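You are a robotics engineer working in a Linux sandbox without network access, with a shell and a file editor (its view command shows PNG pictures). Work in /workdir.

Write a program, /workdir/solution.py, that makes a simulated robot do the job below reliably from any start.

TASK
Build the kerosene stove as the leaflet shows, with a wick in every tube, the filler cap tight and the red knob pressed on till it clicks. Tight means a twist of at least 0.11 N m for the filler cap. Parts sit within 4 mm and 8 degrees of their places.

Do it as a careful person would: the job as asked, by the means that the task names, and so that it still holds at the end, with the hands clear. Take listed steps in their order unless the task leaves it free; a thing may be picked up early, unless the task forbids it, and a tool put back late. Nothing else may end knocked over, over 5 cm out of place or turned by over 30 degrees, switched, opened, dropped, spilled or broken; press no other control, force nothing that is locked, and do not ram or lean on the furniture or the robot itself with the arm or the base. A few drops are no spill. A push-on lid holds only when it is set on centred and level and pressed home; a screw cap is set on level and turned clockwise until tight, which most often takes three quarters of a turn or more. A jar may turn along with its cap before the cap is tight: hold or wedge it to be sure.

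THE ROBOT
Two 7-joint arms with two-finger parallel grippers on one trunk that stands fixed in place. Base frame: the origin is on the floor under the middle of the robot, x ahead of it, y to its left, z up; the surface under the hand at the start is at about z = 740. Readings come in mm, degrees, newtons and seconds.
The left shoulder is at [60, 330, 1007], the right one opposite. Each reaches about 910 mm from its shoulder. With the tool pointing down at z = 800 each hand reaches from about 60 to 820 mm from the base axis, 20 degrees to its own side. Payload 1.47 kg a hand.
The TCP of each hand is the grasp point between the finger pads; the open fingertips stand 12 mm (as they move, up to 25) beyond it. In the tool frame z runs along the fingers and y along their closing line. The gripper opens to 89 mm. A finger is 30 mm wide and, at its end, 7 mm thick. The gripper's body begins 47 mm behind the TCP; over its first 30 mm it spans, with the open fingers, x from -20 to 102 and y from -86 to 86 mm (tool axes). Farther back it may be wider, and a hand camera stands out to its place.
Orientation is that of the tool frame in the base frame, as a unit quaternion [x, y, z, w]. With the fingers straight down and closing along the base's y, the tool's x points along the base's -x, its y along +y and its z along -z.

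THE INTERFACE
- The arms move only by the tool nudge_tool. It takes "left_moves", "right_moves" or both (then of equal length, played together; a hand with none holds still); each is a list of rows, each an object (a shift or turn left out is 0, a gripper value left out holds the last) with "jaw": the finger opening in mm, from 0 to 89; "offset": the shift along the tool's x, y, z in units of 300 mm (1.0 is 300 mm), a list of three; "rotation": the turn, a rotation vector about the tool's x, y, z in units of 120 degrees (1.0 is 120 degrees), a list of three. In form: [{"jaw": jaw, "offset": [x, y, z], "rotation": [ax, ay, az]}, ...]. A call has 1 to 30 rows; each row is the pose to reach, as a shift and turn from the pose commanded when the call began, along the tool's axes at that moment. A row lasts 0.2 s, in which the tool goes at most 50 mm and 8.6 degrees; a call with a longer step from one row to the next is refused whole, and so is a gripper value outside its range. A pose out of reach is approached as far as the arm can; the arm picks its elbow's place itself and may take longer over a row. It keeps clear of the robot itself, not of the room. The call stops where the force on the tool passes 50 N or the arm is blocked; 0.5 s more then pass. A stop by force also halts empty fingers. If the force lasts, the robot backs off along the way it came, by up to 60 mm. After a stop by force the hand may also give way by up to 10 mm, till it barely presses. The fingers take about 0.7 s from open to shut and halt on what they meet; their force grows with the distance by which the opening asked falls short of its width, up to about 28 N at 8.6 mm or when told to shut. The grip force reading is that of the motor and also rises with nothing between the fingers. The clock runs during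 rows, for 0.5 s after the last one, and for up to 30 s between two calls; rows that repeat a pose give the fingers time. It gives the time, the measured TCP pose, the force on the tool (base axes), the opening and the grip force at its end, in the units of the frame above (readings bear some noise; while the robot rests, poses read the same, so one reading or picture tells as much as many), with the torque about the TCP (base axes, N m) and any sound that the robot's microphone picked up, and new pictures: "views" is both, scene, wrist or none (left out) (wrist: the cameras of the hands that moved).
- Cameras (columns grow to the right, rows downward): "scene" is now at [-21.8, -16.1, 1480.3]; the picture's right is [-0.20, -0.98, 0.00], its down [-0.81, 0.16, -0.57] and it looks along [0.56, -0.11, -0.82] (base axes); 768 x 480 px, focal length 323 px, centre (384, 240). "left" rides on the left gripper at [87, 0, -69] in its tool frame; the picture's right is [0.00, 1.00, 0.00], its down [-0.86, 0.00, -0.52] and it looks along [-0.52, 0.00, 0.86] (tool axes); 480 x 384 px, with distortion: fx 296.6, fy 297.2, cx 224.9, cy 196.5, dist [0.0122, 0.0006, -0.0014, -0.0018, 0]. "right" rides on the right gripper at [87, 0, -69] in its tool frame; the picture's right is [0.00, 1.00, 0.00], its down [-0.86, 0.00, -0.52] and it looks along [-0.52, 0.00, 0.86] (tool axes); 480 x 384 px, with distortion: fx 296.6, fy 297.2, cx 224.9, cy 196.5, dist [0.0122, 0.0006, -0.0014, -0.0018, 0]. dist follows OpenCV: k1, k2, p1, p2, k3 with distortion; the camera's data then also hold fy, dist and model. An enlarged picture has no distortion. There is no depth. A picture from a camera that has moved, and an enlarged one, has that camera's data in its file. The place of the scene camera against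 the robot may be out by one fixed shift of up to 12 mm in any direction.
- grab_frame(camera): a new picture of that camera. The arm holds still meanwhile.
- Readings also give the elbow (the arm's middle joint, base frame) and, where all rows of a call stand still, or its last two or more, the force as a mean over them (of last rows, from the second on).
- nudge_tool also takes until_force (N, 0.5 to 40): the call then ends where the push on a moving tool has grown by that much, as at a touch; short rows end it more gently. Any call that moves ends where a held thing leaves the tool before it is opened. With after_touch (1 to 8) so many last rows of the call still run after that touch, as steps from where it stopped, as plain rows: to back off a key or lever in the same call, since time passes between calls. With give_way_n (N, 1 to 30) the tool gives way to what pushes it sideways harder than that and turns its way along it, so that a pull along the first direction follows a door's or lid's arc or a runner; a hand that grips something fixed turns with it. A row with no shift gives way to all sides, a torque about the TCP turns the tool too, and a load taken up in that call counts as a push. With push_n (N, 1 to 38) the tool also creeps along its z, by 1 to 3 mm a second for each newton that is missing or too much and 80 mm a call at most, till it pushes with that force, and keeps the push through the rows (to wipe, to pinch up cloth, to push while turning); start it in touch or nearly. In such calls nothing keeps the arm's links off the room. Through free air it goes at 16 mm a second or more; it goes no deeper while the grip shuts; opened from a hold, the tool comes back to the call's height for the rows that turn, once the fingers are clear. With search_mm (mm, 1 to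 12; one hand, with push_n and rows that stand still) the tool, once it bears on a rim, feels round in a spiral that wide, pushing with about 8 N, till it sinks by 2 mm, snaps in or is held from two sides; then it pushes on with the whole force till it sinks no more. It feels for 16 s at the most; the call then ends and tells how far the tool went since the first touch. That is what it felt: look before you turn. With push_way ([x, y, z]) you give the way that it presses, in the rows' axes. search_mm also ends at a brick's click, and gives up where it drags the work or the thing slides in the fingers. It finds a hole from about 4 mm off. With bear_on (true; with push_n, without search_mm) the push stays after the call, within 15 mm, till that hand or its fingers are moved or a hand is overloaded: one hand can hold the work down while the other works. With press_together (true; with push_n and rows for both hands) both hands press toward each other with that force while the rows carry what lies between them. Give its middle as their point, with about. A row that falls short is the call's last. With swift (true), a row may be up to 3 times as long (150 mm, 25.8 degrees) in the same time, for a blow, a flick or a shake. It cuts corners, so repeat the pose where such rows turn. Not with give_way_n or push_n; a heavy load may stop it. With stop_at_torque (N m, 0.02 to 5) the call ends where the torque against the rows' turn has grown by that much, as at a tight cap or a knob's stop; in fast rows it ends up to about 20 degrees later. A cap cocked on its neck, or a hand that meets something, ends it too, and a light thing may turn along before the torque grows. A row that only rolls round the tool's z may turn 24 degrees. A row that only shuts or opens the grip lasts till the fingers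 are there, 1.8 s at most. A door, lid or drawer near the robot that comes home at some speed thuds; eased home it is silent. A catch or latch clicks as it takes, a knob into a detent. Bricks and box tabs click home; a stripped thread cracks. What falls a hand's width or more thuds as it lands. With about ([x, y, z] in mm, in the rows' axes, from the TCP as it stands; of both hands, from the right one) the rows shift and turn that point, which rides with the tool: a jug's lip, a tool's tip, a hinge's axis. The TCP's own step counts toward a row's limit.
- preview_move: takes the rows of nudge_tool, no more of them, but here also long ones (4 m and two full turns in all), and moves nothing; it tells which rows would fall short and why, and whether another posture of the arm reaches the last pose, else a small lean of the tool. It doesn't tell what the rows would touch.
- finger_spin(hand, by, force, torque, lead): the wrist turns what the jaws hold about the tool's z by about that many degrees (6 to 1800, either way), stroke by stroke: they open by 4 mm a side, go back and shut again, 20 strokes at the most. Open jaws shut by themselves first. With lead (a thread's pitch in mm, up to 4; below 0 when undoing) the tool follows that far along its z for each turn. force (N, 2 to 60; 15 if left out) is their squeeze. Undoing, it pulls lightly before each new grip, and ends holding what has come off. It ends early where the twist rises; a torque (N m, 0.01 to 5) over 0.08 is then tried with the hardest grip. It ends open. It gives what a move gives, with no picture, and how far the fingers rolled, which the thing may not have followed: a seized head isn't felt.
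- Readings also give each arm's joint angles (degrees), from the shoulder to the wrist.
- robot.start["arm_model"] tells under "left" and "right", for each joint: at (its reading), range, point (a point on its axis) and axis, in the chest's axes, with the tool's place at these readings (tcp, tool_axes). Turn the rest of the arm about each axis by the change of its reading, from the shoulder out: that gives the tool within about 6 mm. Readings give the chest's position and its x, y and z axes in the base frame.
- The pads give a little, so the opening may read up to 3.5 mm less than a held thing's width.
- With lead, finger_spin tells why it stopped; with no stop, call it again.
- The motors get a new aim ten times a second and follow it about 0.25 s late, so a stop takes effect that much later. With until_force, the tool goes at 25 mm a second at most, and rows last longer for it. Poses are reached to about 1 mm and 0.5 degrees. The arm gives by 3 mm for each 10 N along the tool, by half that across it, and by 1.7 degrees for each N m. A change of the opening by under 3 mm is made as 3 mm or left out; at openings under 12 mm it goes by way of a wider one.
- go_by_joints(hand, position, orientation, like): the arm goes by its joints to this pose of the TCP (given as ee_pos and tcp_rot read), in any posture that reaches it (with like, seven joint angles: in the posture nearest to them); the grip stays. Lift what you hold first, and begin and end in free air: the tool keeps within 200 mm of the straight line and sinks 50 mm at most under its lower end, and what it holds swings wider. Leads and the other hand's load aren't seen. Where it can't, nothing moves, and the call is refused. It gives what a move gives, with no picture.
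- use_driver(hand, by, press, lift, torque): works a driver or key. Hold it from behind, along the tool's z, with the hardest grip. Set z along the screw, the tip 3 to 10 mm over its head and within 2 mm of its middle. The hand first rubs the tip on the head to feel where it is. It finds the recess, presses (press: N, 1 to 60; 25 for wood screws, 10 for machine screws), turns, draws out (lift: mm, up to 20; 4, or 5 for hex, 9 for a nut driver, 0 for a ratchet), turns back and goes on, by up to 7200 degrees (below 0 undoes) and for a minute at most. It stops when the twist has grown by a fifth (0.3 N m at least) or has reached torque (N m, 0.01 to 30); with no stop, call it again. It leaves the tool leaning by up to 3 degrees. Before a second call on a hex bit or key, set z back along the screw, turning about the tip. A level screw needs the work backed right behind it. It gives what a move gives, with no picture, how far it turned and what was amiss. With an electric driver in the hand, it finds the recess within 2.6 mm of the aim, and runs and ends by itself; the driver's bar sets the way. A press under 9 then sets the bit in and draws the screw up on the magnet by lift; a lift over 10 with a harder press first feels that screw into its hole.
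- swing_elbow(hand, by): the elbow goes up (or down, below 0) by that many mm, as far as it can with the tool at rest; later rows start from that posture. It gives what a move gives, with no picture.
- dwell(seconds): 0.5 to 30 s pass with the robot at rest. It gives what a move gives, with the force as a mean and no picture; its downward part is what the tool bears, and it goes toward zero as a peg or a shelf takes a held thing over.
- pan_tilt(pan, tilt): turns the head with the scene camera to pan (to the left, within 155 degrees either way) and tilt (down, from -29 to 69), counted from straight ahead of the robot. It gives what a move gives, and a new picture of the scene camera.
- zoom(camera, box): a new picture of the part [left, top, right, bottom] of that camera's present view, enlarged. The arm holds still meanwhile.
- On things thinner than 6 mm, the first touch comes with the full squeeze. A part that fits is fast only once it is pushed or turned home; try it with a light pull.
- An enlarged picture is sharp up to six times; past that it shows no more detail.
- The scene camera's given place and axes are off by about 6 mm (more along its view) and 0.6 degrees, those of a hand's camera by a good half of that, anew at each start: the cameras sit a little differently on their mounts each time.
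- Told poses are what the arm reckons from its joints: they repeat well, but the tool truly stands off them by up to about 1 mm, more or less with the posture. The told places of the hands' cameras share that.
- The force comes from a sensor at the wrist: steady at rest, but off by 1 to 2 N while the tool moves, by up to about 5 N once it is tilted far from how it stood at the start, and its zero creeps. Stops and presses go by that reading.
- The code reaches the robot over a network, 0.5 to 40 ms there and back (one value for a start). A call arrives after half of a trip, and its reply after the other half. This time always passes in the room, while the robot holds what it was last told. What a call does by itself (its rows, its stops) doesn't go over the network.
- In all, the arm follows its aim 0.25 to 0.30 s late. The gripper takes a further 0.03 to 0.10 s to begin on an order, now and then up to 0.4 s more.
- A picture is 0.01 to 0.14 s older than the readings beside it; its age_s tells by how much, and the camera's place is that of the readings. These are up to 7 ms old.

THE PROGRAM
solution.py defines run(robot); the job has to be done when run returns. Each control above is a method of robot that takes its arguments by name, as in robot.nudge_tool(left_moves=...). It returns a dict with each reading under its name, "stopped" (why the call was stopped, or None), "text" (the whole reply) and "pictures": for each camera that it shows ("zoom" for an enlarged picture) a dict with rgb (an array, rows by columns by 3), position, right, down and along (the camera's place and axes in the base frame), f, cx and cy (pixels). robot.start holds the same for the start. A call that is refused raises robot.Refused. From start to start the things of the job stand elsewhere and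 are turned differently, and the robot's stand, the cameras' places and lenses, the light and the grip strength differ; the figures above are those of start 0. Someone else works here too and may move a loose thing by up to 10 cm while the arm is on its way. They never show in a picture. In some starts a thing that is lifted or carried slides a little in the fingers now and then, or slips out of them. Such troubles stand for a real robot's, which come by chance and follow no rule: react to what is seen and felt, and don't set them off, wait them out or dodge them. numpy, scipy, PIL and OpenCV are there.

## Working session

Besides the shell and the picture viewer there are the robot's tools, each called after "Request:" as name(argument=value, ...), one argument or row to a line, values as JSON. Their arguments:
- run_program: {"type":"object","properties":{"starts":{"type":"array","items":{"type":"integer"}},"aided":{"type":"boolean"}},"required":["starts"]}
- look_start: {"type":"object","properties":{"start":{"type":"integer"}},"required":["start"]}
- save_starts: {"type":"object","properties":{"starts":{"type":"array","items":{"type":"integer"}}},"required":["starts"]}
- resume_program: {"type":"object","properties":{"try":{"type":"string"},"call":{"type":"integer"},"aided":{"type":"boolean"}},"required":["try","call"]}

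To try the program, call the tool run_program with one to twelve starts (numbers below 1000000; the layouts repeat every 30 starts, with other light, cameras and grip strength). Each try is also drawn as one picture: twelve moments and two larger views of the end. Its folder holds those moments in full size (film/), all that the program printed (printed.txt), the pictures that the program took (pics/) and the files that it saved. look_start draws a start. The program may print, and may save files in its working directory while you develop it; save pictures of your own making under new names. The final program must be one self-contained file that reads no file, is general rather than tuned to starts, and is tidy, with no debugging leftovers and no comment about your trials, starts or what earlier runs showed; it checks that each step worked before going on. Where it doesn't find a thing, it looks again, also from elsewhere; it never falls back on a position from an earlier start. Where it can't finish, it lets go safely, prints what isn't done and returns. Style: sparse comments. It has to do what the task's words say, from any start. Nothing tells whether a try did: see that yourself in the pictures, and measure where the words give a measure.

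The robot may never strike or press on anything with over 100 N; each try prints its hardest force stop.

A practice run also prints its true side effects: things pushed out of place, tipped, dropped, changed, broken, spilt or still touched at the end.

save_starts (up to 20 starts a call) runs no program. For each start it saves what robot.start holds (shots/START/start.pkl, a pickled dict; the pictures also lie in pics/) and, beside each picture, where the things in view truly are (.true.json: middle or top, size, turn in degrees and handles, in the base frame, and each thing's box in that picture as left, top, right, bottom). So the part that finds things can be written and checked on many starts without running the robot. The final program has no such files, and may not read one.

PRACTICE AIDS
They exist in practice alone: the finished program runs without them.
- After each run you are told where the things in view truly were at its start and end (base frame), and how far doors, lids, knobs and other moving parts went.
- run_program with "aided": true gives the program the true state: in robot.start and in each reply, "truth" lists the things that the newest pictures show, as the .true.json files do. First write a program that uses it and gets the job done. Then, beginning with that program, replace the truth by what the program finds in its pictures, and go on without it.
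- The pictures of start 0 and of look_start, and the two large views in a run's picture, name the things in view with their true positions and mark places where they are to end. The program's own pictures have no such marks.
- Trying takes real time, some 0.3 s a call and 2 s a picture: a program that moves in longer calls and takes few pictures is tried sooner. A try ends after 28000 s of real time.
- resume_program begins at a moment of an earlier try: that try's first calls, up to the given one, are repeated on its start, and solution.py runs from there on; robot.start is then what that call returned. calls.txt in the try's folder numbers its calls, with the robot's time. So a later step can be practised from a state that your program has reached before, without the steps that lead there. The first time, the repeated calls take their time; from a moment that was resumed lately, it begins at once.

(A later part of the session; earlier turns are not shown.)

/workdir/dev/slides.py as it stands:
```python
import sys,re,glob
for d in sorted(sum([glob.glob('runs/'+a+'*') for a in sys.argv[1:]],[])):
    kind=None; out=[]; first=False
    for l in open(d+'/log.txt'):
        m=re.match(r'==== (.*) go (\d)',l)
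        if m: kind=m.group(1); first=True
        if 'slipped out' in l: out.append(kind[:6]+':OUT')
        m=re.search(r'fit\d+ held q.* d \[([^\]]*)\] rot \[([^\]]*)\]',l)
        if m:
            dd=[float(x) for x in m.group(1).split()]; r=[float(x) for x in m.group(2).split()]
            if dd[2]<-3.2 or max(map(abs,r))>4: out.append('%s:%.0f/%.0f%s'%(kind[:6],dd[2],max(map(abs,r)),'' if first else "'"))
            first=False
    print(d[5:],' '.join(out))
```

Request:
run_program(
  starts=[161,165,166,169,175,176,177,178,179,180],
)

```text
start 161: the program ran to its end; ended at 1105 s after 692 calls; force stops 0; side effects: none; picture: runs/031_start161/film.png
truly, at the start (base frame, mm): stove tank middle [618.0, 128.0, 790.0], turned 0.0 degrees; wick middle [445.0, 505.0, 776.0], turned -90.0 degrees; wick middle [445.0, 465.0, 776.0], turned -90.0 degrees; wick middle [445.0, 425.0, 776.0], turned -90.0 degrees; wick middle [445.0, 385.0, 776.0], turned -90.0 degrees; wick middle [445.0, 345.0, 776.0], turned -90.0 degrees; wick middle [487.0, 505.0, 776.0], turned -90.0 degrees; wick middle [487.0, 465.0, 776.0], turned -90.0 degrees; wick middle [487.0, 425.0, 776.0], turned -90.0 degrees; wick middle [487.0, 385.0, 776.0], turned -90.0 degrees; wick middle [487.0, 345.0, 776.0], turned -90.0 degrees; inner sleeve middle [875.0, 23.0, 782.0], turned 146.0 degrees; outer sleeve middle [463.0, -182.0, 799.0], turned 75.0 degrees; heat shield middle [726.0, -309.0, 804.0], turned 162.0 degrees; flame spreader middle [612.0, -134.0, 762.0], turned -73.0 degrees; stove leg middle [450.0, -80.0, 818.0], turned -90.0 degrees
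truly, at the end (base frame, mm): stove tank middle [619.0, 129.0, 790.0], turned 0.0 degrees; wick middle [577.0, 142.0, 838.0], turned -140.0 degrees; wick middle [594.0, 165.0, 838.0], turned -119.0 degrees; wick middle [619.0, 173.0, 838.0], turned -120.0 degrees; wick middle [646.0, 165.0, 838.0], turned -132.0 degrees; wick middle [661.0, 143.0, 838.0], turned -110.0 degrees; wick middle [578.0, 115.0, 838.0], turned -135.0 degrees; wick middle [594.0, 93.0, 838.0], turned -125.0 degrees; wick middle [619.0, 84.0, 838.0], turned -123.0 degrees; wick middle [645.0, 93.0, 838.0], turned -120.0 degrees; wick middle [661.0, 115.0, 838.0], turned -110.0 degrees; outer sleeve middle [619.0, 130.0, 853.0], turned 104.0 degrees; heat shield middle [619.0, 129.0, 852.0], turned -158.0 degrees; flame spreader middle [620.0, 130.0, 901.0], turned -59.0 degrees; stove leg middle [537.0, 81.0, 864.0], turned -70.0 degrees; stove leg middle [619.0, 224.0, 864.0], turned -60.0 degrees
The stove is built.

start 165: the program ran to its end; ended at 1178 s after 706 calls; force stops 0; side effects: none; picture: runs/031_start165/film.png
truly, at the start (base frame, mm): stove tank middle [402.0, 70.0, 790.0], turned -87.0 degrees; wick middle [245.0, 375.0, 776.0], turned -90.0 degrees; wick middle [245.0, 335.0, 776.0], turned -90.0 degrees; wick middle [245.0, 295.0, 776.0], turned -90.0 degrees; wick middle [287.0, 455.0, 776.0], turned -90.0 degrees; wick middle [287.0, 415.0, 776.0], turned -90.0 degrees; wick middle [287.0, 375.0, 776.0], turned -90.0 degrees; wick middle [287.0, 335.0, 776.0], turned -90.0 degrees; wick middle [287.0, 295.0, 776.0], turned -90.0 degrees; inner sleeve middle [563.0, -149.0, 790.0], turned 148.0 degrees; outer sleeve middle [308.0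, -277.0, 799.0], turned 162.0 degrees; heat shield middle [507.0, -365.0, 804.0], turned -173.0 degrees; flame spreader middle [413.0, -140.0, 762.0], turned -90.0 degrees; stove leg middle [250.0, -130.0, 818.0], turned -90.0 degrees; stove leg middle [295.0, -130.0, 818.0], turned -90.0 degrees; stove leg middle [340.0, -130.0, 818.0], turned -90.0 degrees
truly, at the end (base frame, mm): stove tank middle [402.0, 69.0, 790.0], turned -87.0 degrees; wick middle [240.0, 356.0, 754.0], turned -64.0 degrees; wick middle [367.0, 41.0, 838.0], turned -157.0 degrees; wick middle [391.0, 26.0, 838.0], turned -138.0 degrees; wick middle [418.0, 27.0, 838.0], turned 172.0 degrees; wick middle [438.0, 44.0, 838.0], turned -136.0 degrees; wick middle [364.0, 93.0, 838.0], turned -157.0 degrees; wick middle [387.0, 110.0, 838.0], turned -143.0 degrees; wick middle [413.0, 111.0, 838.0], turned -137.0 degrees; wick middle [436.0, 96.0, 838.0], turned -123.0 degrees; wick middle [446.0, 71.0, 838.0], turned -112.0 degrees; inner sleeve middle [563.0, -149.0, 790.0], turned 148.0 degrees; outer sleeve middle [308.0, -277.0, 799.0], turned 162.0 degrees; heat shield middle [507.0, -365.0, 804.0], turned -173.0 degrees; flame spreader middle [413.0, -140.0, 762.0], turned -90.0 degrees; stove leg middle [250.0, -130.0, 818.0], turned -90.0 degrees
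Trying again: the wick slipped out of the fingers.
Trying again: no hand can bring the wick to its place.
Trying again: no hand can bring the wick to its place.
Trying again: no hand can bring the wick to its place.
Trying again: no hand can bring the wick to its place.
Trying again: no hand can bring the wick to its place.
Trying again: no hand can bring the wick to its place.
Trying again: no hand can bring the wick to its place.
Trying again: no hand can bring the wick to its place.
Stopping: it failed again and again.
Not done: 1 x wick, 1 x inner sleeve, 1 x flame spreader, 1 x outer sleeve, 1 x heat shield, 3 x leg, 1 x pot ring.

start 166: the program ran to its end; ended at 1000 s after 611 calls; force stops 0; side effects: none; picture: runs/031_start166/film.png
truly, at the start (base frame, mm): stove tank middle [615.0, -90.0, 790.0], turned -90.0 degrees; wick middle [428.0, 283.0, 776.0], turned -84.0 degrees; wick middle [432.0, 243.0, 776.0], turned -84.0 degrees; wick middle [436.0, 203.0, 776.0], turned -84.0 degrees; wick middle [440.0, 163.0, 776.0], turned -84.0 degrees; wick middle [443.0, 124.0, 776.0], turned -84.0 degrees; wick middle [470.0, 287.0, 776.0], turned -84.0 degrees; wick middle [473.0, 247.0, 776.0], turned -84.0 degrees; wick middle [477.0, 207.0, 776.0], turned -84.0 degrees; wick middle [481.0, 168.0, 776.0], turned -84.0 degrees; wick middle [485.0, 128.0, 776.0], turned -84.0 degrees; inner sleeve middle [710.0, -290.0, 791.0], turned -90.0 degrees; outer sleeve middle [458.0, -449.0, 799.0], turned 57.0 degrees; heat shield middle [715.0, -474.0, 806.0], turned -145.0 degrees; flame spreader middle [613.0, -290.0, 762.0], turned -90.0 degrees; stove leg middle [450.0, -280.0, 818.0], turned -90.0 degrees
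truly, at the end (base frame, mm): stove tank middle [616.0, -90.0, 790.0], turned -90.0 degrees; wick middle [572.0, -90.0, 838.0], turned -114.0 degrees; wick middle [580.0, -116.0, 838.0], turned -115.0 degrees; wick middle [602.0, -132.0, 838.0], turned -104.0 degrees; wick middle [630.0, -131.0, 838.0], turned -119.0 degrees; wick middle [651.0, -115.0, 838.0], turned -114.0 degrees; wick middle [580.0, -64.0, 838.0], turned -115.0 degrees; wick middle [602.0, -47.0, 838.0], turned -106.0 degrees; wick middle [628.0, -48.0, 838.0], turned -104.0 degrees; wick middle [651.0, -64.0, 838.0], turned -99.0 degrees; wick middle [660.0, -89.0, 838.0], turned -109.0 degrees; inner sleeve middle [615.0, -89.0, 853.0], turned -70.0 degrees; outer sleeve middle [615.0, -89.0, 853.0], turned 97.0 degrees; heat shield middle [615.0, -90.0, 852.0], turned -116.0 degrees; flame spreader middle [615.0, -90.0, 901.0], turned -70.0 degrees; stove leg middle [568.0, -7.0, 864.0], turned -60.0 degrees
The stove is built.

start 169: the program ran to its end; ended at 1058 s after 683 calls; force stops 0; side effects: none; picture: runs/031_start169/film.png
truly, at the start (base frame, mm): stove tank middle [531.0, 7.0, 790.0], turned 15.0 degrees; wick middle [395.0, 405.0, 776.0], turned -90.0 degrees; wick middle [395.0, 365.0, 776.0], turned -90.0 degrees; wick middle [395.0, 325.0, 776.0], turned -90.0 degrees; wick middle [395.0, 285.0, 776.0], turned -90.0 degrees; wick middle [395.0, 245.0, 776.0], turned -90.0 degrees; wick middle [437.0, 405.0, 776.0], turned -90.0 degrees; wick middle [437.0, 365.0, 776.0], turned -90.0 degrees; wick middle [437.0, 325.0, 776.0], turned -90.0 degrees; wick middle [437.0, 285.0, 776.0], turned -90.0 degrees; wick middle [437.0, 245.0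, 776.0], turned -90.0 degrees; inner sleeve middle [772.0, -154.0, 782.0], turned 60.0 degrees; outer sleeve middle [441.0, -447.0, 797.0], turned -64.0 degrees; heat shield middle [637.0, -358.0, 806.0], turned 16.0 degrees; flame spreader middle [563.0, -190.0, 762.0], turned -90.0 degrees; stove leg middle [400.0, -180.0, 818.0], turned -90.0 degrees
truly, at the end (base frame, mm): stove tank middle [530.0, 8.0, 790.0], turned 16.0 degrees; wick middle [486.0, 9.0, 838.0], turned -149.0 degrees; wick middle [496.0, 35.0, 838.0], turned -129.0 degrees; wick middle [518.0, 50.0, 838.0], turned -128.0 degrees; wick middle [545.0, 50.0, 838.0], turned -108.0 degrees; wick middle [567.0, 32.0, 838.0], turned -110.0 degrees; wick middle [493.0, -16.0, 838.0], turned -144.0 degrees; wick middle [514.0, -34.0, 838.0], turned -135.0 degrees; wick middle [541.0, -34.0, 838.0], turned -124.0 degrees; wick middle [564.0, -19.0, 838.0], turned -129.0 degrees; wick middle [574.0, 7.0, 838.0], turned -110.0 degrees; inner sleeve middle [529.0, 8.0, 853.0], turned 80.0 degrees; outer sleeve middle [529.0, 9.0, 853.0], turned -8.0 degrees; heat shield middle [530.0, 7.0, 852.0], turned 61.0 degrees; flame spreader middle [530.0, 7.0, 901.0], turned -70.0 degrees; stove leg middle [464.0, -59.0, 864.0], turned -79.0 degrees
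The stove is built.

start 175: the program ran to its end; ended at 1013 s after 634 calls; force stops 0; side effects: none; picture: runs/031_start175/film.png
truly, at the start (base frame, mm): stove tank middle [484.0, 18.0, 790.0], turned -7.0 degrees; wick middle [295.0, 405.0, 776.0], turned -90.0 degrees; wick middle [295.0, 365.0, 776.0], turned -90.0 degrees; wick middle [295.0, 325.0, 776.0], turned -90.0 degrees; wick middle [295.0, 285.0, 776.0], turned -90.0 degrees; wick middle [295.0, 245.0, 776.0], turned -90.0 degrees; wick middle [337.0, 405.0, 776.0], turned -90.0 degrees; wick middle [337.0, 365.0, 776.0], turned -90.0 degrees; wick middle [337.0, 325.0, 776.0], turned -90.0 degrees; wick middle [337.0, 285.0, 776.0], turned -90.0 degrees; wick middle [337.0, 245.0, 776.0], turned -90.0 degrees; inner sleeve middle [598.0, -162.0, 789.0], turned -114.0 degrees; outer sleeve middle [311.0, -351.0, 799.0], turned 123.0 degrees; heat shield middle [550.0, -395.0, 805.0], turned -60.0 degrees; flame spreader middle [463.0, -190.0, 762.0], turned -90.0 degrees; stove leg middle [300.0, -180.0, 818.0], turned -90.0 degrees
truly, at the end (base frame, mm): stove tank middle [483.0, 18.0, 790.0], turned -7.0 degrees; wick middle [440.0, 10.0, 838.0], turned -160.0 degrees; wick middle [454.0, -14.0, 838.0], turned -150.0 degrees; wick middle [478.0, -26.0, 838.0], turned -132.0 degrees; wick middle [505.0, -20.0, 838.0], turned -156.0 degrees; wick middle [523.0, -1.0, 838.0], turned -107.0 degrees; wick middle [443.0, 37.0, 838.0], turned -141.0 degrees; wick middle [462.0, 57.0, 838.0], turned -132.0 degrees; wick middle [488.0, 62.0, 838.0], turned -126.0 degrees; wick middle [513.0, 50.0, 838.0], turned -106.0 degrees; wick middle [526.0, 28.0, 838.0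], turned -107.0 degrees; inner sleeve middle [484.0, 18.0, 853.0], turned -91.0 degrees; outer sleeve middle [482.0, 17.0, 853.0], turned 168.0 degrees; heat shield middle [484.0, 19.0, 852.0], turned -10.0 degrees; flame spreader middle [484.0, 18.0, 901.0], turned -72.0 degrees; stove leg middle [396.0, -19.0, 864.0], turned -75.0 degrees
The stove is built.

start 176: the program ran to its end; ended at 1066 s after 663 calls; force stops 0; side effects: none; picture: runs/031_start176/film.png
truly, at the start (base frame, mm): stove tank middle [427.0, -27.0, 790.0], turned -89.0 degrees; wick middle [315.0, 355.0, 776.0], turned -91.0 degrees; wick middle [314.0, 315.0, 776.0], turned -91.0 degrees; wick middle [314.0, 275.0, 776.0], turned -91.0 degrees; wick middle [313.0, 235.0, 776.0], turned -91.0 degrees; wick middle [313.0, 195.0, 776.0], turned -91.0 degrees; wick middle [357.0, 355.0, 776.0], turned -91.0 degrees; wick middle [356.0, 315.0, 776.0], turned -91.0 degrees; wick middle [356.0, 275.0, 776.0], turned -91.0 degrees; wick middle [355.0, 235.0, 776.0], turned -91.0 degrees; wick middle [355.0, 195.0, 776.0], turned -91.0 degrees; inner sleeve middle [579.0, -253.0, 791.0], turned -177.0 degrees; outer sleeve middle [290.0, -487.0, 796.0], turned 119.0 degrees; heat shield middle [540.0, -502.0, 804.0], turned 44.0 degrees; flame spreader middle [463.0, -263.0, 762.0], turned 113.0 degrees; stove leg middle [303.0, -237.0, 818.0], turned -90.0 degrees
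truly, at the end (base frame, mm): stove tank middle [429.0, -28.0, 790.0], turned -89.0 degrees; wick middle [384.0, -28.0, 838.0], turned -140.0 degrees; wick middle [393.0, -55.0, 838.0], turned -135.0 degrees; wick middle [416.0, -70.0, 838.0], turned -125.0 degrees; wick middle [444.0, -69.0, 838.0], turned -115.0 degrees; wick middle [465.0, -53.0, 838.0], turned -126.0 degrees; wick middle [392.0, -3.0, 838.0], turned -140.0 degrees; wick middle [414.0, 15.0, 838.0], turned -129.0 degrees; wick middle [441.0, 14.0, 838.0], turned -120.0 degrees; wick middle [464.0, -1.0, 838.0], turned -110.0 degrees; wick middle [473.0, -27.0, 838.0], turned -105.0 degrees; inner sleeve middle [429.0, -27.0, 853.0], turned -145.0 degrees; outer sleeve middle [429.0, -28.0, 853.0], turned -143.0 degrees; heat shield middle [428.0, -28.0, 852.0], turned 104.0 degrees; flame spreader middle [430.0, -27.0, 901.0], turned 147.0 degrees; stove leg middle [380.0, 54.0, 864.0], turned -60.0 degrees
The stove is built.

start 177: the program ran to its end; ended at 992 s after 621 calls; force stops 0; side effects: none; picture: runs/031_start177/film.png
truly, at the start (base frame, mm): stove tank middle [535.0, 64.0, 790.0], turned -97.0 degrees; wick middle [345.0, 455.0, 776.0], turned -90.0 degrees; wick middle [345.0, 415.0, 776.0], turned -90.0 degrees; wick middle [345.0, 375.0, 776.0], turned -90.0 degrees; wick middle [345.0, 335.0, 776.0], turned -90.0 degrees; wick middle [345.0, 295.0, 776.0], turned -90.0 degrees; wick middle [387.0, 455.0, 776.0], turned -90.0 degrees; wick middle [387.0, 415.0, 776.0], turned -90.0 degrees; wick middle [387.0, 375.0, 776.0], turned -90.0 degrees; wick middle [387.0, 335.0, 776.0], turned -90.0 degrees; wick middle [387.0, 295.0,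 776.0], turned -90.0 degrees; inner sleeve middle [727.0, -82.0, 782.0], turned -161.0 degrees; outer sleeve middle [354.0, -348.0, 798.0], turned 99.0 degrees; heat shield middle [616.0, -343.0, 803.0], turned -36.0 degrees; flame spreader middle [505.0, -156.0, 762.0], turned -179.0 degrees; stove leg middle [330.0, -121.0, 818.0], turned -88.0 degrees
truly, at the end (base frame, mm): stove tank middle [536.0, 63.0, 790.0], turned -96.0 degrees; wick middle [492.0, 68.0, 838.0], turned -155.0 degrees; wick middle [504.0, 93.0, 838.0], turned -136.0 degrees; wick middle [528.0, 106.0, 838.0], turned -126.0 degrees; wick middle [555.0, 103.0, 838.0], turned -124.0 degrees; wick middle [575.0, 85.0, 838.0], turned -106.0 degrees; wick middle [498.0, 42.0, 838.0], turned -147.0 degrees; wick middle [519.0, 23.0, 838.0], turned -136.0 degrees; wick middle [546.0, 20.0, 838.0], turned -126.0 degrees; wick middle [570.0, 34.0, 838.0], turned -126.0 degrees; wick middle [581.0, 58.0, 838.0], turned -111.0 degrees; inner sleeve middle [537.0, 64.0, 853.0], turned -142.0 degrees; outer sleeve middle [536.0, 63.0, 853.0], turned 143.0 degrees; heat shield middle [537.0, 62.0, 852.0], turned 6.0 degrees; flame spreader middle [537.0, 63.0, 901.0], turned -160.0 degrees; stove leg middle [480.0, -13.0, 864.0], turned -90.0 degrees
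The stove is built.

start 178: the program ran to its end; ended at 1370 s after 877 calls; force stops 0; side effects: none; picture: runs/031_start178/film.png
truly, at the start (base frame, mm): stove tank middle [519.0, -40.0, 790.0], turned -89.0 degrees; wick middle [357.0, 345.0, 776.0], turned -88.0 degrees; wick middle [359.0, 305.0, 776.0], turned -88.0 degrees; wick middle [360.0, 265.0, 776.0], turned -88.0 degrees; wick middle [362.0, 225.0, 776.0], turned -88.0 degrees; wick middle [364.0, 185.0, 776.0], turned -88.0 degrees; wick middle [399.0, 347.0, 776.0], turned -88.0 degrees; wick middle [401.0, 307.0, 776.0], turned -88.0 degrees; wick middle [402.0, 267.0, 776.0], turned -88.0 degrees; wick middle [404.0, 227.0, 776.0], turned -88.0 degrees; wick middle [405.0, 187.0, 776.0], turned -88.0 degrees; inner sleeve middle [343.0, -57.0, 782.0], turned 65.0 degrees; outer sleeve middle [364.0, -335.0, 799.0], turned 12.0 degrees; heat shield middle [486.0, -501.0, 804.0], turned 93.0 degrees; flame spreader middle [493.0, -240.0, 762.0], turned -88.0 degrees; stove leg middle [329.0, -236.0, 818.0], turned -88.0 degrees
truly, at the end (base frame, mm): stove tank middle [521.0, -41.0, 790.0], turned -89.0 degrees; wick middle [476.0, -43.0, 838.0], turned -127.0 degrees; wick middle [485.0, -68.0, 838.0], turned -126.0 degrees; wick middle [508.0, -83.0, 838.0], turned -116.0 degrees; wick middle [535.0, -83.0, 838.0], turned -112.0 degrees; wick middle [557.0, -67.0, 838.0], turned -101.0 degrees; wick middle [484.0, -16.0, 838.0], turned -131.0 degrees; wick middle [506.0, 0.0, 838.0], turned -121.0 degrees; wick middle [533.0, 1.0, 838.0], turned -111.0 degrees; wick middle [556.0, -15.0, 838.0], turned -107.0 degrees; wick middle [565.0, -40.0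, 838.0], turned -102.0 degrees; inner sleeve middle [520.0, -41.0, 853.0], turned 51.0 degrees; outer sleeve middle [521.0, -40.0, 853.0], turned 43.0 degrees; heat shield middle [520.0, -41.0, 852.0], turned 154.0 degrees; flame spreader middle [520.0, -41.0, 901.0], turned -66.0 degrees; stove leg middle [471.0, 40.0, 864.0], turned -67.0 degrees
Trying again: the heat shield cannot be set down as it is held.
Trying again: the heat shield cannot be set down as it is held.
Trying again: the leg does not go onto its seat.
The stove is built.

start 179: the program ran to its end; ended at 1014 s after 620 calls; force stops 0; side effects: none; picture: runs/031_start179/film.png
truly, at the start (base frame, mm): stove tank middle [515.0, -40.0, 790.0], turned -90.0 degrees; wick middle [345.0, 355.0, 776.0], turned -90.0 degrees; wick middle [345.0, 315.0, 776.0], turned -90.0 degrees; wick middle [345.0, 275.0, 776.0], turned -90.0 degrees; wick middle [345.0, 235.0, 776.0], turned -90.0 degrees; wick middle [345.0, 195.0, 776.0], turned -90.0 degrees; wick middle [387.0, 355.0, 776.0], turned -90.0 degrees; wick middle [387.0, 315.0, 776.0], turned -90.0 degrees; wick middle [387.0, 275.0, 776.0], turned -90.0 degrees; wick middle [387.0, 235.0, 776.0], turned -90.0 degrees; wick middle [387.0, 195.0, 776.0], turned -90.0 degrees; inner sleeve middle [708.0, -163.0, 782.0], turned 126.0 degrees; outer sleeve middle [344.0, -443.0, 797.0], turned -90.0 degrees; heat shield middle [649.0, -417.0, 804.0], turned 145.0 degrees; flame spreader middle [513.0, -240.0, 762.0], turned -90.0 degrees; stove leg middle [350.0, -230.0, 818.0], turned -90.0 degrees
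truly, at the end (base frame, mm): stove tank middle [516.0, -39.0, 790.0], turned -90.0 degrees; wick middle [473.0, -40.0, 838.0], turned -145.0 degrees; wick middle [480.0, -66.0, 838.0], turned -129.0 degrees; wick middle [503.0, -82.0, 838.0], turned -120.0 degrees; wick middle [530.0, -81.0, 838.0], turned -115.0 degrees; wick middle [552.0, -65.0, 838.0], turned -105.0 degrees; wick middle [480.0, -14.0, 838.0], turned -135.0 degrees; wick middle [502.0, 2.0, 838.0], turned -125.0 degrees; wick middle [530.0, 2.0, 838.0], turned -88.0 degrees; wick middle [552.0, -13.0, 838.0], turned -110.0 degrees; wick middle [560.0, -39.0, 838.0], turned -104.0 degrees; inner sleeve middle [516.0, -39.0, 853.0], turned 146.0 degrees; outer sleeve middle [516.0, -39.0, 853.0], turned -39.0 degrees; heat shield middle [516.0, -40.0, 852.0], turned -176.0 degrees; flame spreader middle [516.0, -39.0, 901.0], turned -70.0 degrees; stove leg middle [469.0, -122.0, 864.0], turned -91.0 degrees
The stove is built.

start 180: the program ran to its end; ended at 990 s after 615 calls; force stops 0; side effects: none; picture: runs/031_start180/film.png
truly, at the start (base frame, mm): stove tank middle [442.0, -39.0, 790.0], turned 176.0 degrees; wick middle [304.0, 354.0, 776.0], turned -91.0 degrees; wick middle [303.0, 314.0, 776.0], turned -91.0 degrees; wick middle [302.0, 274.0, 776.0], turned -91.0 degrees; wick middle [301.0, 235.0, 776.0], turned -91.0 degrees; wick middle [300.0, 195.0, 776.0], turned -91.0 degrees; wick middle [346.0, 353.0, 776.0], turned -91.0 degrees; wick middle [345.0, 313.0, 776.0], turned -91.0 degrees; wick middle [344.0, 273.0, 776.0], turned -91.0 degrees; wick middle [343.0, 233.0, 776.0], turned -91.0 degrees; wick middle [342.0, 193.0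, 776.0], turned -91.0 degrees; inner sleeve middle [347.0, -324.0, 791.0], turned 99.0 degrees; outer sleeve middle [325.0, -488.0, 796.0], turned 131.0 degrees; heat shield middle [594.0, -417.0, 806.0], turned -13.0 degrees; flame spreader middle [481.0, -259.0, 762.0], turned 93.0 degrees; stove leg middle [318.0, -239.0, 818.0], turned -87.0 degrees
truly, at the end (base frame, mm): stove tank middle [443.0, -38.0, 790.0], turned 175.0 degrees; wick middle [440.0, -82.0, 838.0], turned -127.0 degrees; wick middle [466.0, -76.0, 838.0], turned -116.0 degrees; wick middle [447.0, 5.0, 838.0], turned -116.0 degrees; wick middle [472.0, -5.0, 838.0], turned -111.0 degrees; inner sleeve middle [443.0, -39.0, 853.0], turned 135.0 degrees; outer sleeve middle [442.0, -38.0, 853.0], turned -163.0 degrees; heat shield middle [443.0, -39.0, 852.0], turned 30.0 degrees; flame spreader middle [444.0, -39.0, 901.0], turned 119.0 degrees; stove leg middle [365.0, 16.0, 864.0], turned -52.0 degrees; stove leg middle [435.0, -133.0, 864.0], turned -82.0 degrees; stove leg middle [529.0, 2.0, 864.0], turned -62.0 degrees; pot ring middle [443.0, -39.0, 933.0], turned 175.0 degrees; filler cap middle [358.0, -79.0, 810.0], turned -2.0 degrees; wick knob middle [451.0, 55.0, 817.0], turned 22.0 degrees; burner board middle [458.0, -338.0, 759.0], turned -87.0 degrees
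The stove is built.
```

```bash
cd /workdir; python3 dev/slides.py 031; awk '/slipped out/{f=1} f' runs/031_start165/log.txt | grep -v -E 'preview|play|way |untwist|noted' | cut -c1-200 | head -30; grep -B12 'slipped out' runs/031_start165/log.txt | cut -c1-200
```

```text
031_start161 outer :-6/0
031_start165 wick:OUT
031_start166 pot ri:-3/2
031_start169 pot ri:-5/2
031_start175 wick:-5/0 outer :-6/1
031_start176 flame :-10/1 pot ri:-5/2
031_start177 pot ri:-4/2
031_start178 
031_start179 pot ri:-4/2
031_start180 pot ri:-4/2
TROUBLE the wick slipped out of the fingers
==== wick go 1 t 670 cpu 103
wick [(0.52, -0.01), (0.5, -0.13), (0.48, 0.03), (0.47, -0.1), (0.45, 0.1), (0.42, 0.12), (0.42, 0.02), (0.42, -0.0), (0.42, 0.13), (0.41, 0.1), (0.41, -0.11), (0.4, -0.08), (0.4, 0.02), (0.4, 0.06), 
wick [(0.42, 0.2), (0.36, 0.61), (0.36, 0.33), (0.33, 0.33), (0.31, 0.25), (0.31, 0.19), (0.3, 0.04), (0.29, 0.05), (0.29, 0.31), (0.29, 0.25), (0.28, 0.21), (0.28, 0.06), (0.27, 0.11)]
    elbow 41 t 720.9 l [210.3, 266.7, 1053.5] y73 l0 F [0.1, 0.0, 0.4] Tz -0.01 w 30.1 q [39, -65, -7, 147, -7, 98, -71] b83 e [-0.6 -0.2 -0.2] 
   examined wick q 0.49 [238.78 355.17 753.96]
   wick [238.78 355.17 753.96] lean 90.0 axis [0.89 0.45 0.  ]
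TROUBLE no hand can bring the wick to its place
==== wick go 2 t 733 cpu 127
wick [(0.52, -0.18), (0.5, -0.17), (0.49, 0.05), (0.47, 0.04), (0.47, -0.11), (0.46, 0.1), (0.45, 0.08), (0.44, 0.15), (0.44, 0.19), (0.43, 0.09), (0.42, 0.13), (0.41, -0.13), (0.41, -0.0), (0.39, 0.0
wick [(0.37, 0.24), (0.35, 0.61), (0.35, 0.32), (0.33, 0.37), (0.32, 0.04), (0.32, 0.25), (0.31, 0.33), (0.3, 0.1), (0.29, 0.21), (0.28, 0.03), (0.28, 0.0), (0.28, 0.32), (0.27, 0.11), (0.27, 0.07), (
   examined wick q 0.48 [239.38 355.4  753.97]
   wick [239.38 355.4  753.97] lean 90.0 axis [0.89 0.45 0.  ]
TROUBLE no hand can bring the wick to its place
==== wick go 3 t 798 cpu 150
wick [(0.52, -0.19), (0.5, -0.1), (0.49, 0.05), (0.47, -0.09), (0.46, 0.03), (0.46, 0.11), (0.45, 0.09), (0.45, 0.18), (0.45, 0.14), (0.43, 0.13), (0.42, 0.1), (0.4, -0.0), (0.4, -0.11), (0.39, -0.02)
wick [(0.38, 0.25), (0.36, 0.32), (0.35, 0.6), (0.33, 0.33), (0.32, 0.25), (0.31, 0.04), (0.31, 0.15), (0.31, 0.08), (0.31, 0.2), (0.3, 0.08), (0.29, 0.22), (0.29, 0.2), (0.28, 0.29), (0.28, 0.45), (0
   examined wick q 0.50 [239.43 355.37 753.96]
   wick [239.43 355.37 753.96] lean 90.0 axis [0.89 0.45 0.  ]
TROUBLE no hand can bring the wick to its place
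==== wick go 4 t 860 cpu 174
wick [(0.51, -0.23), (0.5, -0.19), (0.49, 0.04), (0.47, -0.09), (0.46, 0.11), (0.45, 0.16), (0.45, 0.09), (0.45, 0.06), (0.45, 0.15), (0.42, 0.09), (0.42, 0.11), (0.41, -0.01), (0.4, -0.04), (0.4, -0.
wick [(0.37, 0.28), (0.36, 0.33), (0.35, 0.6), (0.35, 0.11), (0.33, 0.33), (0.31, 0.33), (0.31, 0.26), (0.3, 0.03), (0.29, 0.24), (0.28, 0.15), (0.28, 0.03), (0.28, 0.01), (0.27, 0.26), (0.27, 0.13), 
   examined wick q 0.52 [239.24 355.1  753.98]
   wick [239.24 355.1  753.98] lean 90.0 axis [0.89 0.45 0.  ]
TROUBLE no hand can bring the wick to its place
==== wick go 5 t 927 cpu 198
wick [(0.52, -0.02), (0.5, -0.11), (0.49, 0.03), (0.48, 0.04), (0.47, -0.11), (0.46, 0.1), (0.46, 0.18), (0.45, -0.26), (0.45, 0.08), (0.45, 0.06), (0.45, 0.16), (0.44, 0.1), (0.43, 0.14), (0.43, 0.15
wick [(0.39, 0.24), (0.36, 0.32), (0.35, 0.62), (0.32, 0.34), (0.32, 0.05), (0.31, 0.26), (0.31, 0.33), (0.31, 0.02), (0.29, 0.08), (0.29, 0.03), (0.28, 0.08), (0.28, 0.13), (0.28, 0.2), (0.28, 0.3), 
   examined wick q 0.49 [239.35 355.45 753.96]
  way left at 910 2 2 to [247.39 454.3  851.03]
   preview every row is in reach
    play27 t 658.6 l [246.5, 454.1, 851.3] y-0 l12 F [0.5, -0.4, -0.3] Tz 0.0 w 25.5 q [-34, -31, 6, 164, -2, 57, 152] b57 e [-0.9 -0.2  0.3] 
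  fit83 refit q 0.52 [('l', 190, 0.61), ('s', 170, 0.42)] at [243.65 454.35 749.  ] d [-0.7   0.01 -0.86] rot [-0.   0.1 -0. ] lean 0.0 sd [0.47 0.37 0.19 0.09 0.09]
    play3 t 660.2 l [246.6, 454.1, 851.4] y-0 l12 F [0.5, -0.3, -0.2] Tz 0.0 w 25.5 q [-34, -31, 6, 164, -2, 57, 152] b58 e [-0.2 -0.3  1.2] 
    play10 t 662.7 l [246.1, 453.9, 812.2] y-0 l12 F [0.3, -0.1, -0.2] Tz 0.01 w 25.5 q [-35, -24, 7, 167, -3, 47, 153] b48 e [-0.7 -0.5  0.4] 
    play3 t 664.3 l [246.1, 453.9, 812.2] y-0 l12 F [0.3, 0.0, -0.1] Tz 0.01 w 10.1 q [-35, -24, 7, 167, -3, 47, 153] b48 e [-0.7 -0.5  0.4] 
    play5 t 665.8 l [246.0, 454.3, 852.4] y-0 l12 F [0.0, -0.3, -0.4] Tz 0.0 w 10.1 q [-35, -32, 6, 164, -2, 58, 152] b58 e [-0.8 -0.1  0.2] 
spin cost 7.1 rise 4.75 spin 90
  way left at 959 2 2 to [356.96  62.02 918.77]
   preview every row is in reach
    play30 t 669.9 l [283.2, 320.3, 959.0] y-40 l12 F [-0.1, -1.4, -0.2] Tz -0.02 w 0.0 q [-12, -44, 17, 152, 4, 80, 138] b79 e [-73.8 258.3  40.2] ['heard: thud', 'stopped in row 14 (left hand): the 
TROUBLE the wick slipped out of the fingers
```

View /workdir/runs/031_start165/film.png

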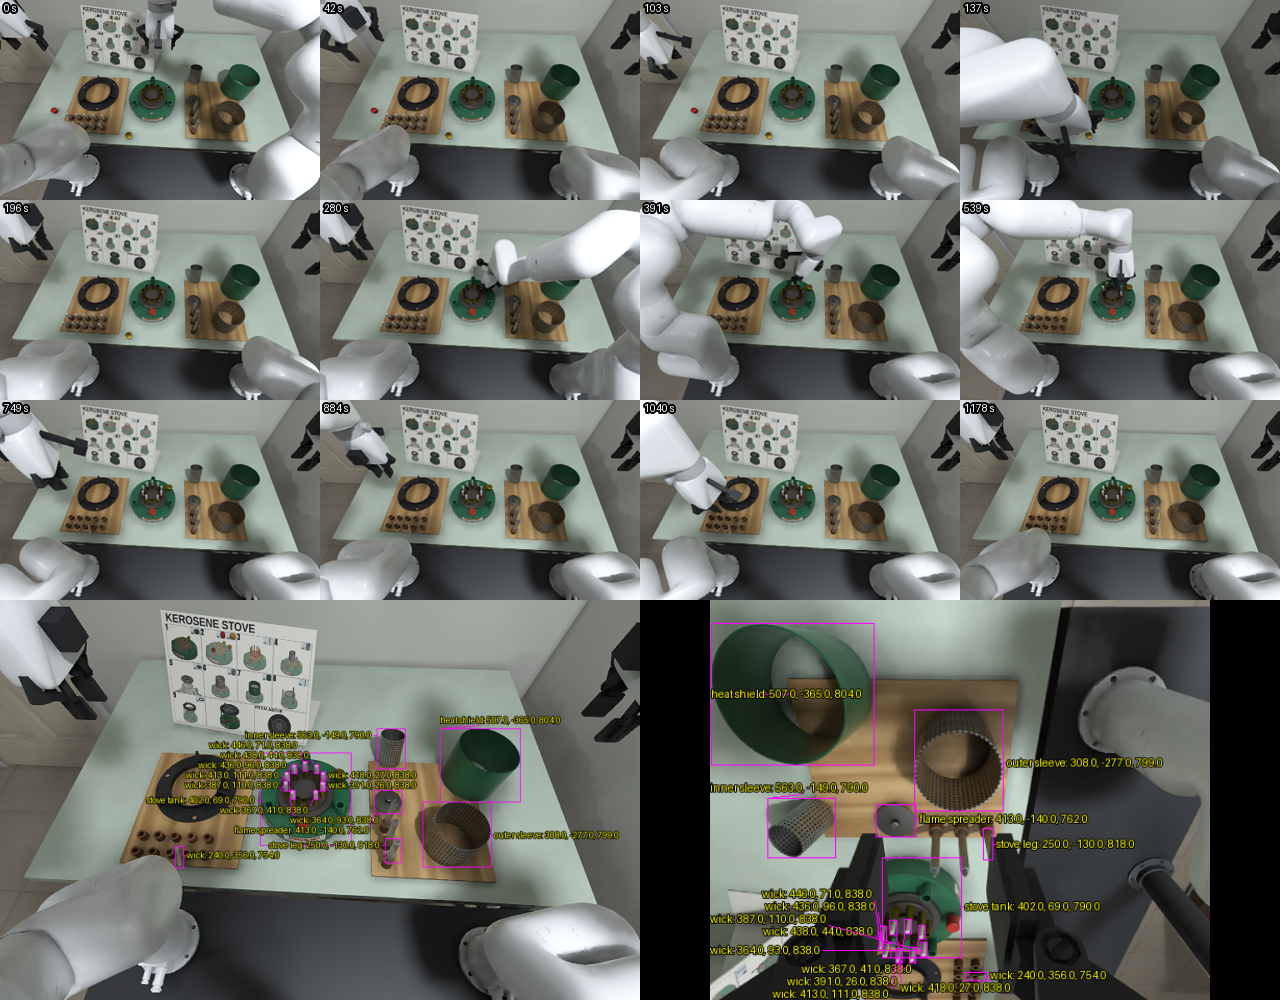

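```bash
cd /workdir && cat dev/t33.py; ls runs/031_start165/pics | tail -8; python3 - <<'E'
import cv2,glob,numpy as np
fs=sorted(glob.glob('/workdir/runs/031_start165/pics/*_zoom.png'),key=lambda f:int(f.split('/')[-1].split('_')[0]))[-4:]
ims=[cv2.resize(cv2.imread(f),(400,320)) for f in fs]
cv2.imwrite('/workdir/view/a.png',np.hstack(ims))
E
```

```text
exec(open('/workdir/dev/off.py').read())
import types
np.set_printoptions(precision=1,suppress=True)
def log(*a): pass
def bench_of(run,idx=-1):
    d=rundir(run); ns=[n for t,n in dumps(d) if t=='bench']
    b,vs=list(notes(run))[0]
    n=ns[idx]
    class R: start={f'{h}_{k}':v for h in('left','right') for k,v in (('ee_pos',[330,370,1150]),('tcp_rot',[0,1,0,0]))}
    b.arms=[Arm(R,'left'),Arm(R,'right')]
    for a in b.arms: a.aim=a.home
    b.map_ground(vs)
    first=list(notes(run))
    b.tank=Part(STOVE,n['tank']); b.loose,b.fitted,b.fixtures=(things_of(n[g]) for g in ('loose','fitted','fixtures'))
    for t in b.fixtures:
        if t.shape is LEAFLET_BULK: t.__class__=Leaflet
    b.bounds=ConvexHull(np.vstack([b.tank.cloud]+[t.pose[:3,3] for t in b.fixtures if t.shape is not LEAFLET_BULK]+[t.middle for t in b.loose]+[b.boards])[:,:2]).equations
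    return b
if __name__=='__main__':
    run,name,count=sys.argv[1],sys.argv[2],int(sys.argv[3])
    b=bench_of(run,int(sys.argv[4]) if len(sys.argv)>4 else -1); kind=KINDS[name]
    B=Builder.__new__(Builder); B.bench=b
    b.loose=[p for p in b.loose if p.kind is not kind or p.pose[2,2]>.9]
    seat=b.tank.pose@B.free_seats(kind)[0]
    rng=np.random.default_rng(1); ob=b.obstacles(); tree=cKDTree(b.boards[:,:2]); done=0
    print('fitted',[p.kind.name for p in b.fitted])
    while done<count:
        mode=rng.choice(['wall','edge','shelf'] if name=='wick' else ['wall','edge'])
        a=rng.uniform(150,330); c=b.tank.pose[:2,3]
        if mode=='wall': xy=c+polar(111.2+kind.radius+rng.choice([0,0,8,20]),a); z=TABLE; ang=a+rng.choice([90,-90])
        elif mode=='shelf': xy=c+polar(68.3+kind.radius+rng.choice([0,0,8,20]),a); z=TABLE+55; ang=a+rng.choice([90,-90])
        else:
            p=c+polar(rng.uniform(130,260),a); d,i=tree.query(p)
            if not 25<d<50: continue
            n=(p-b.boards[i,:2])/d; xy=b.boards[i,:2]+n*(kind.radius-3+rng.choice([0,0,6])); z=TABLE; ang=np.degrees(np.arctan2(n[1],n[0]))+rng.choice([90,-90])
        part=Part(kind,shift(*xy,z)@kind.rest(90,ang),stray=True)
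        if kind.shape.distance(carry(inverse(part.pose),ob.points)).min()<-1: continue
        if mode=='wall' and ob.rooms(kind,part.pose)[1].min()<-4: continue
        done+=1; t=time.time(); story=[]
        for step in range(4):
            pl=Planner(b,part); plans=pl.plans(part.pose,seat)
            if plans: story.append(f'direct {plans[0].cost:.0f}'); break
            p=next(pl.stopovers(seat),None)
            if p: story.append(f'stopover {p.cost:.0f} {type(p.grip).__name__}'); break
            s=pl.shoves(); s=s and s[0]
            if not s: story.append('STUCK'); break
            way=s[3][:3,3]; story.append(f'shove {norm(way):.0f} ax{abs(way@part.pose[:3,2])/norm(way):.0f} slant{slant(s[2]):.0f}')
            part.pose=shift(*way*(1-10/norm(way)))@part.pose
            if norm(part.middle[:2]-c)>112: part.pose=part.flat()
        print(mode,xy,'r%.0f'%norm(xy-c),story,'%.0fs'%(time.time()-t),flush=True)
751_zoom.json
751_zoom.png
754_zoom.json
754_zoom.png
757_zoom.json
757_zoom.png
760_zoom.json
760_zoom.png
```

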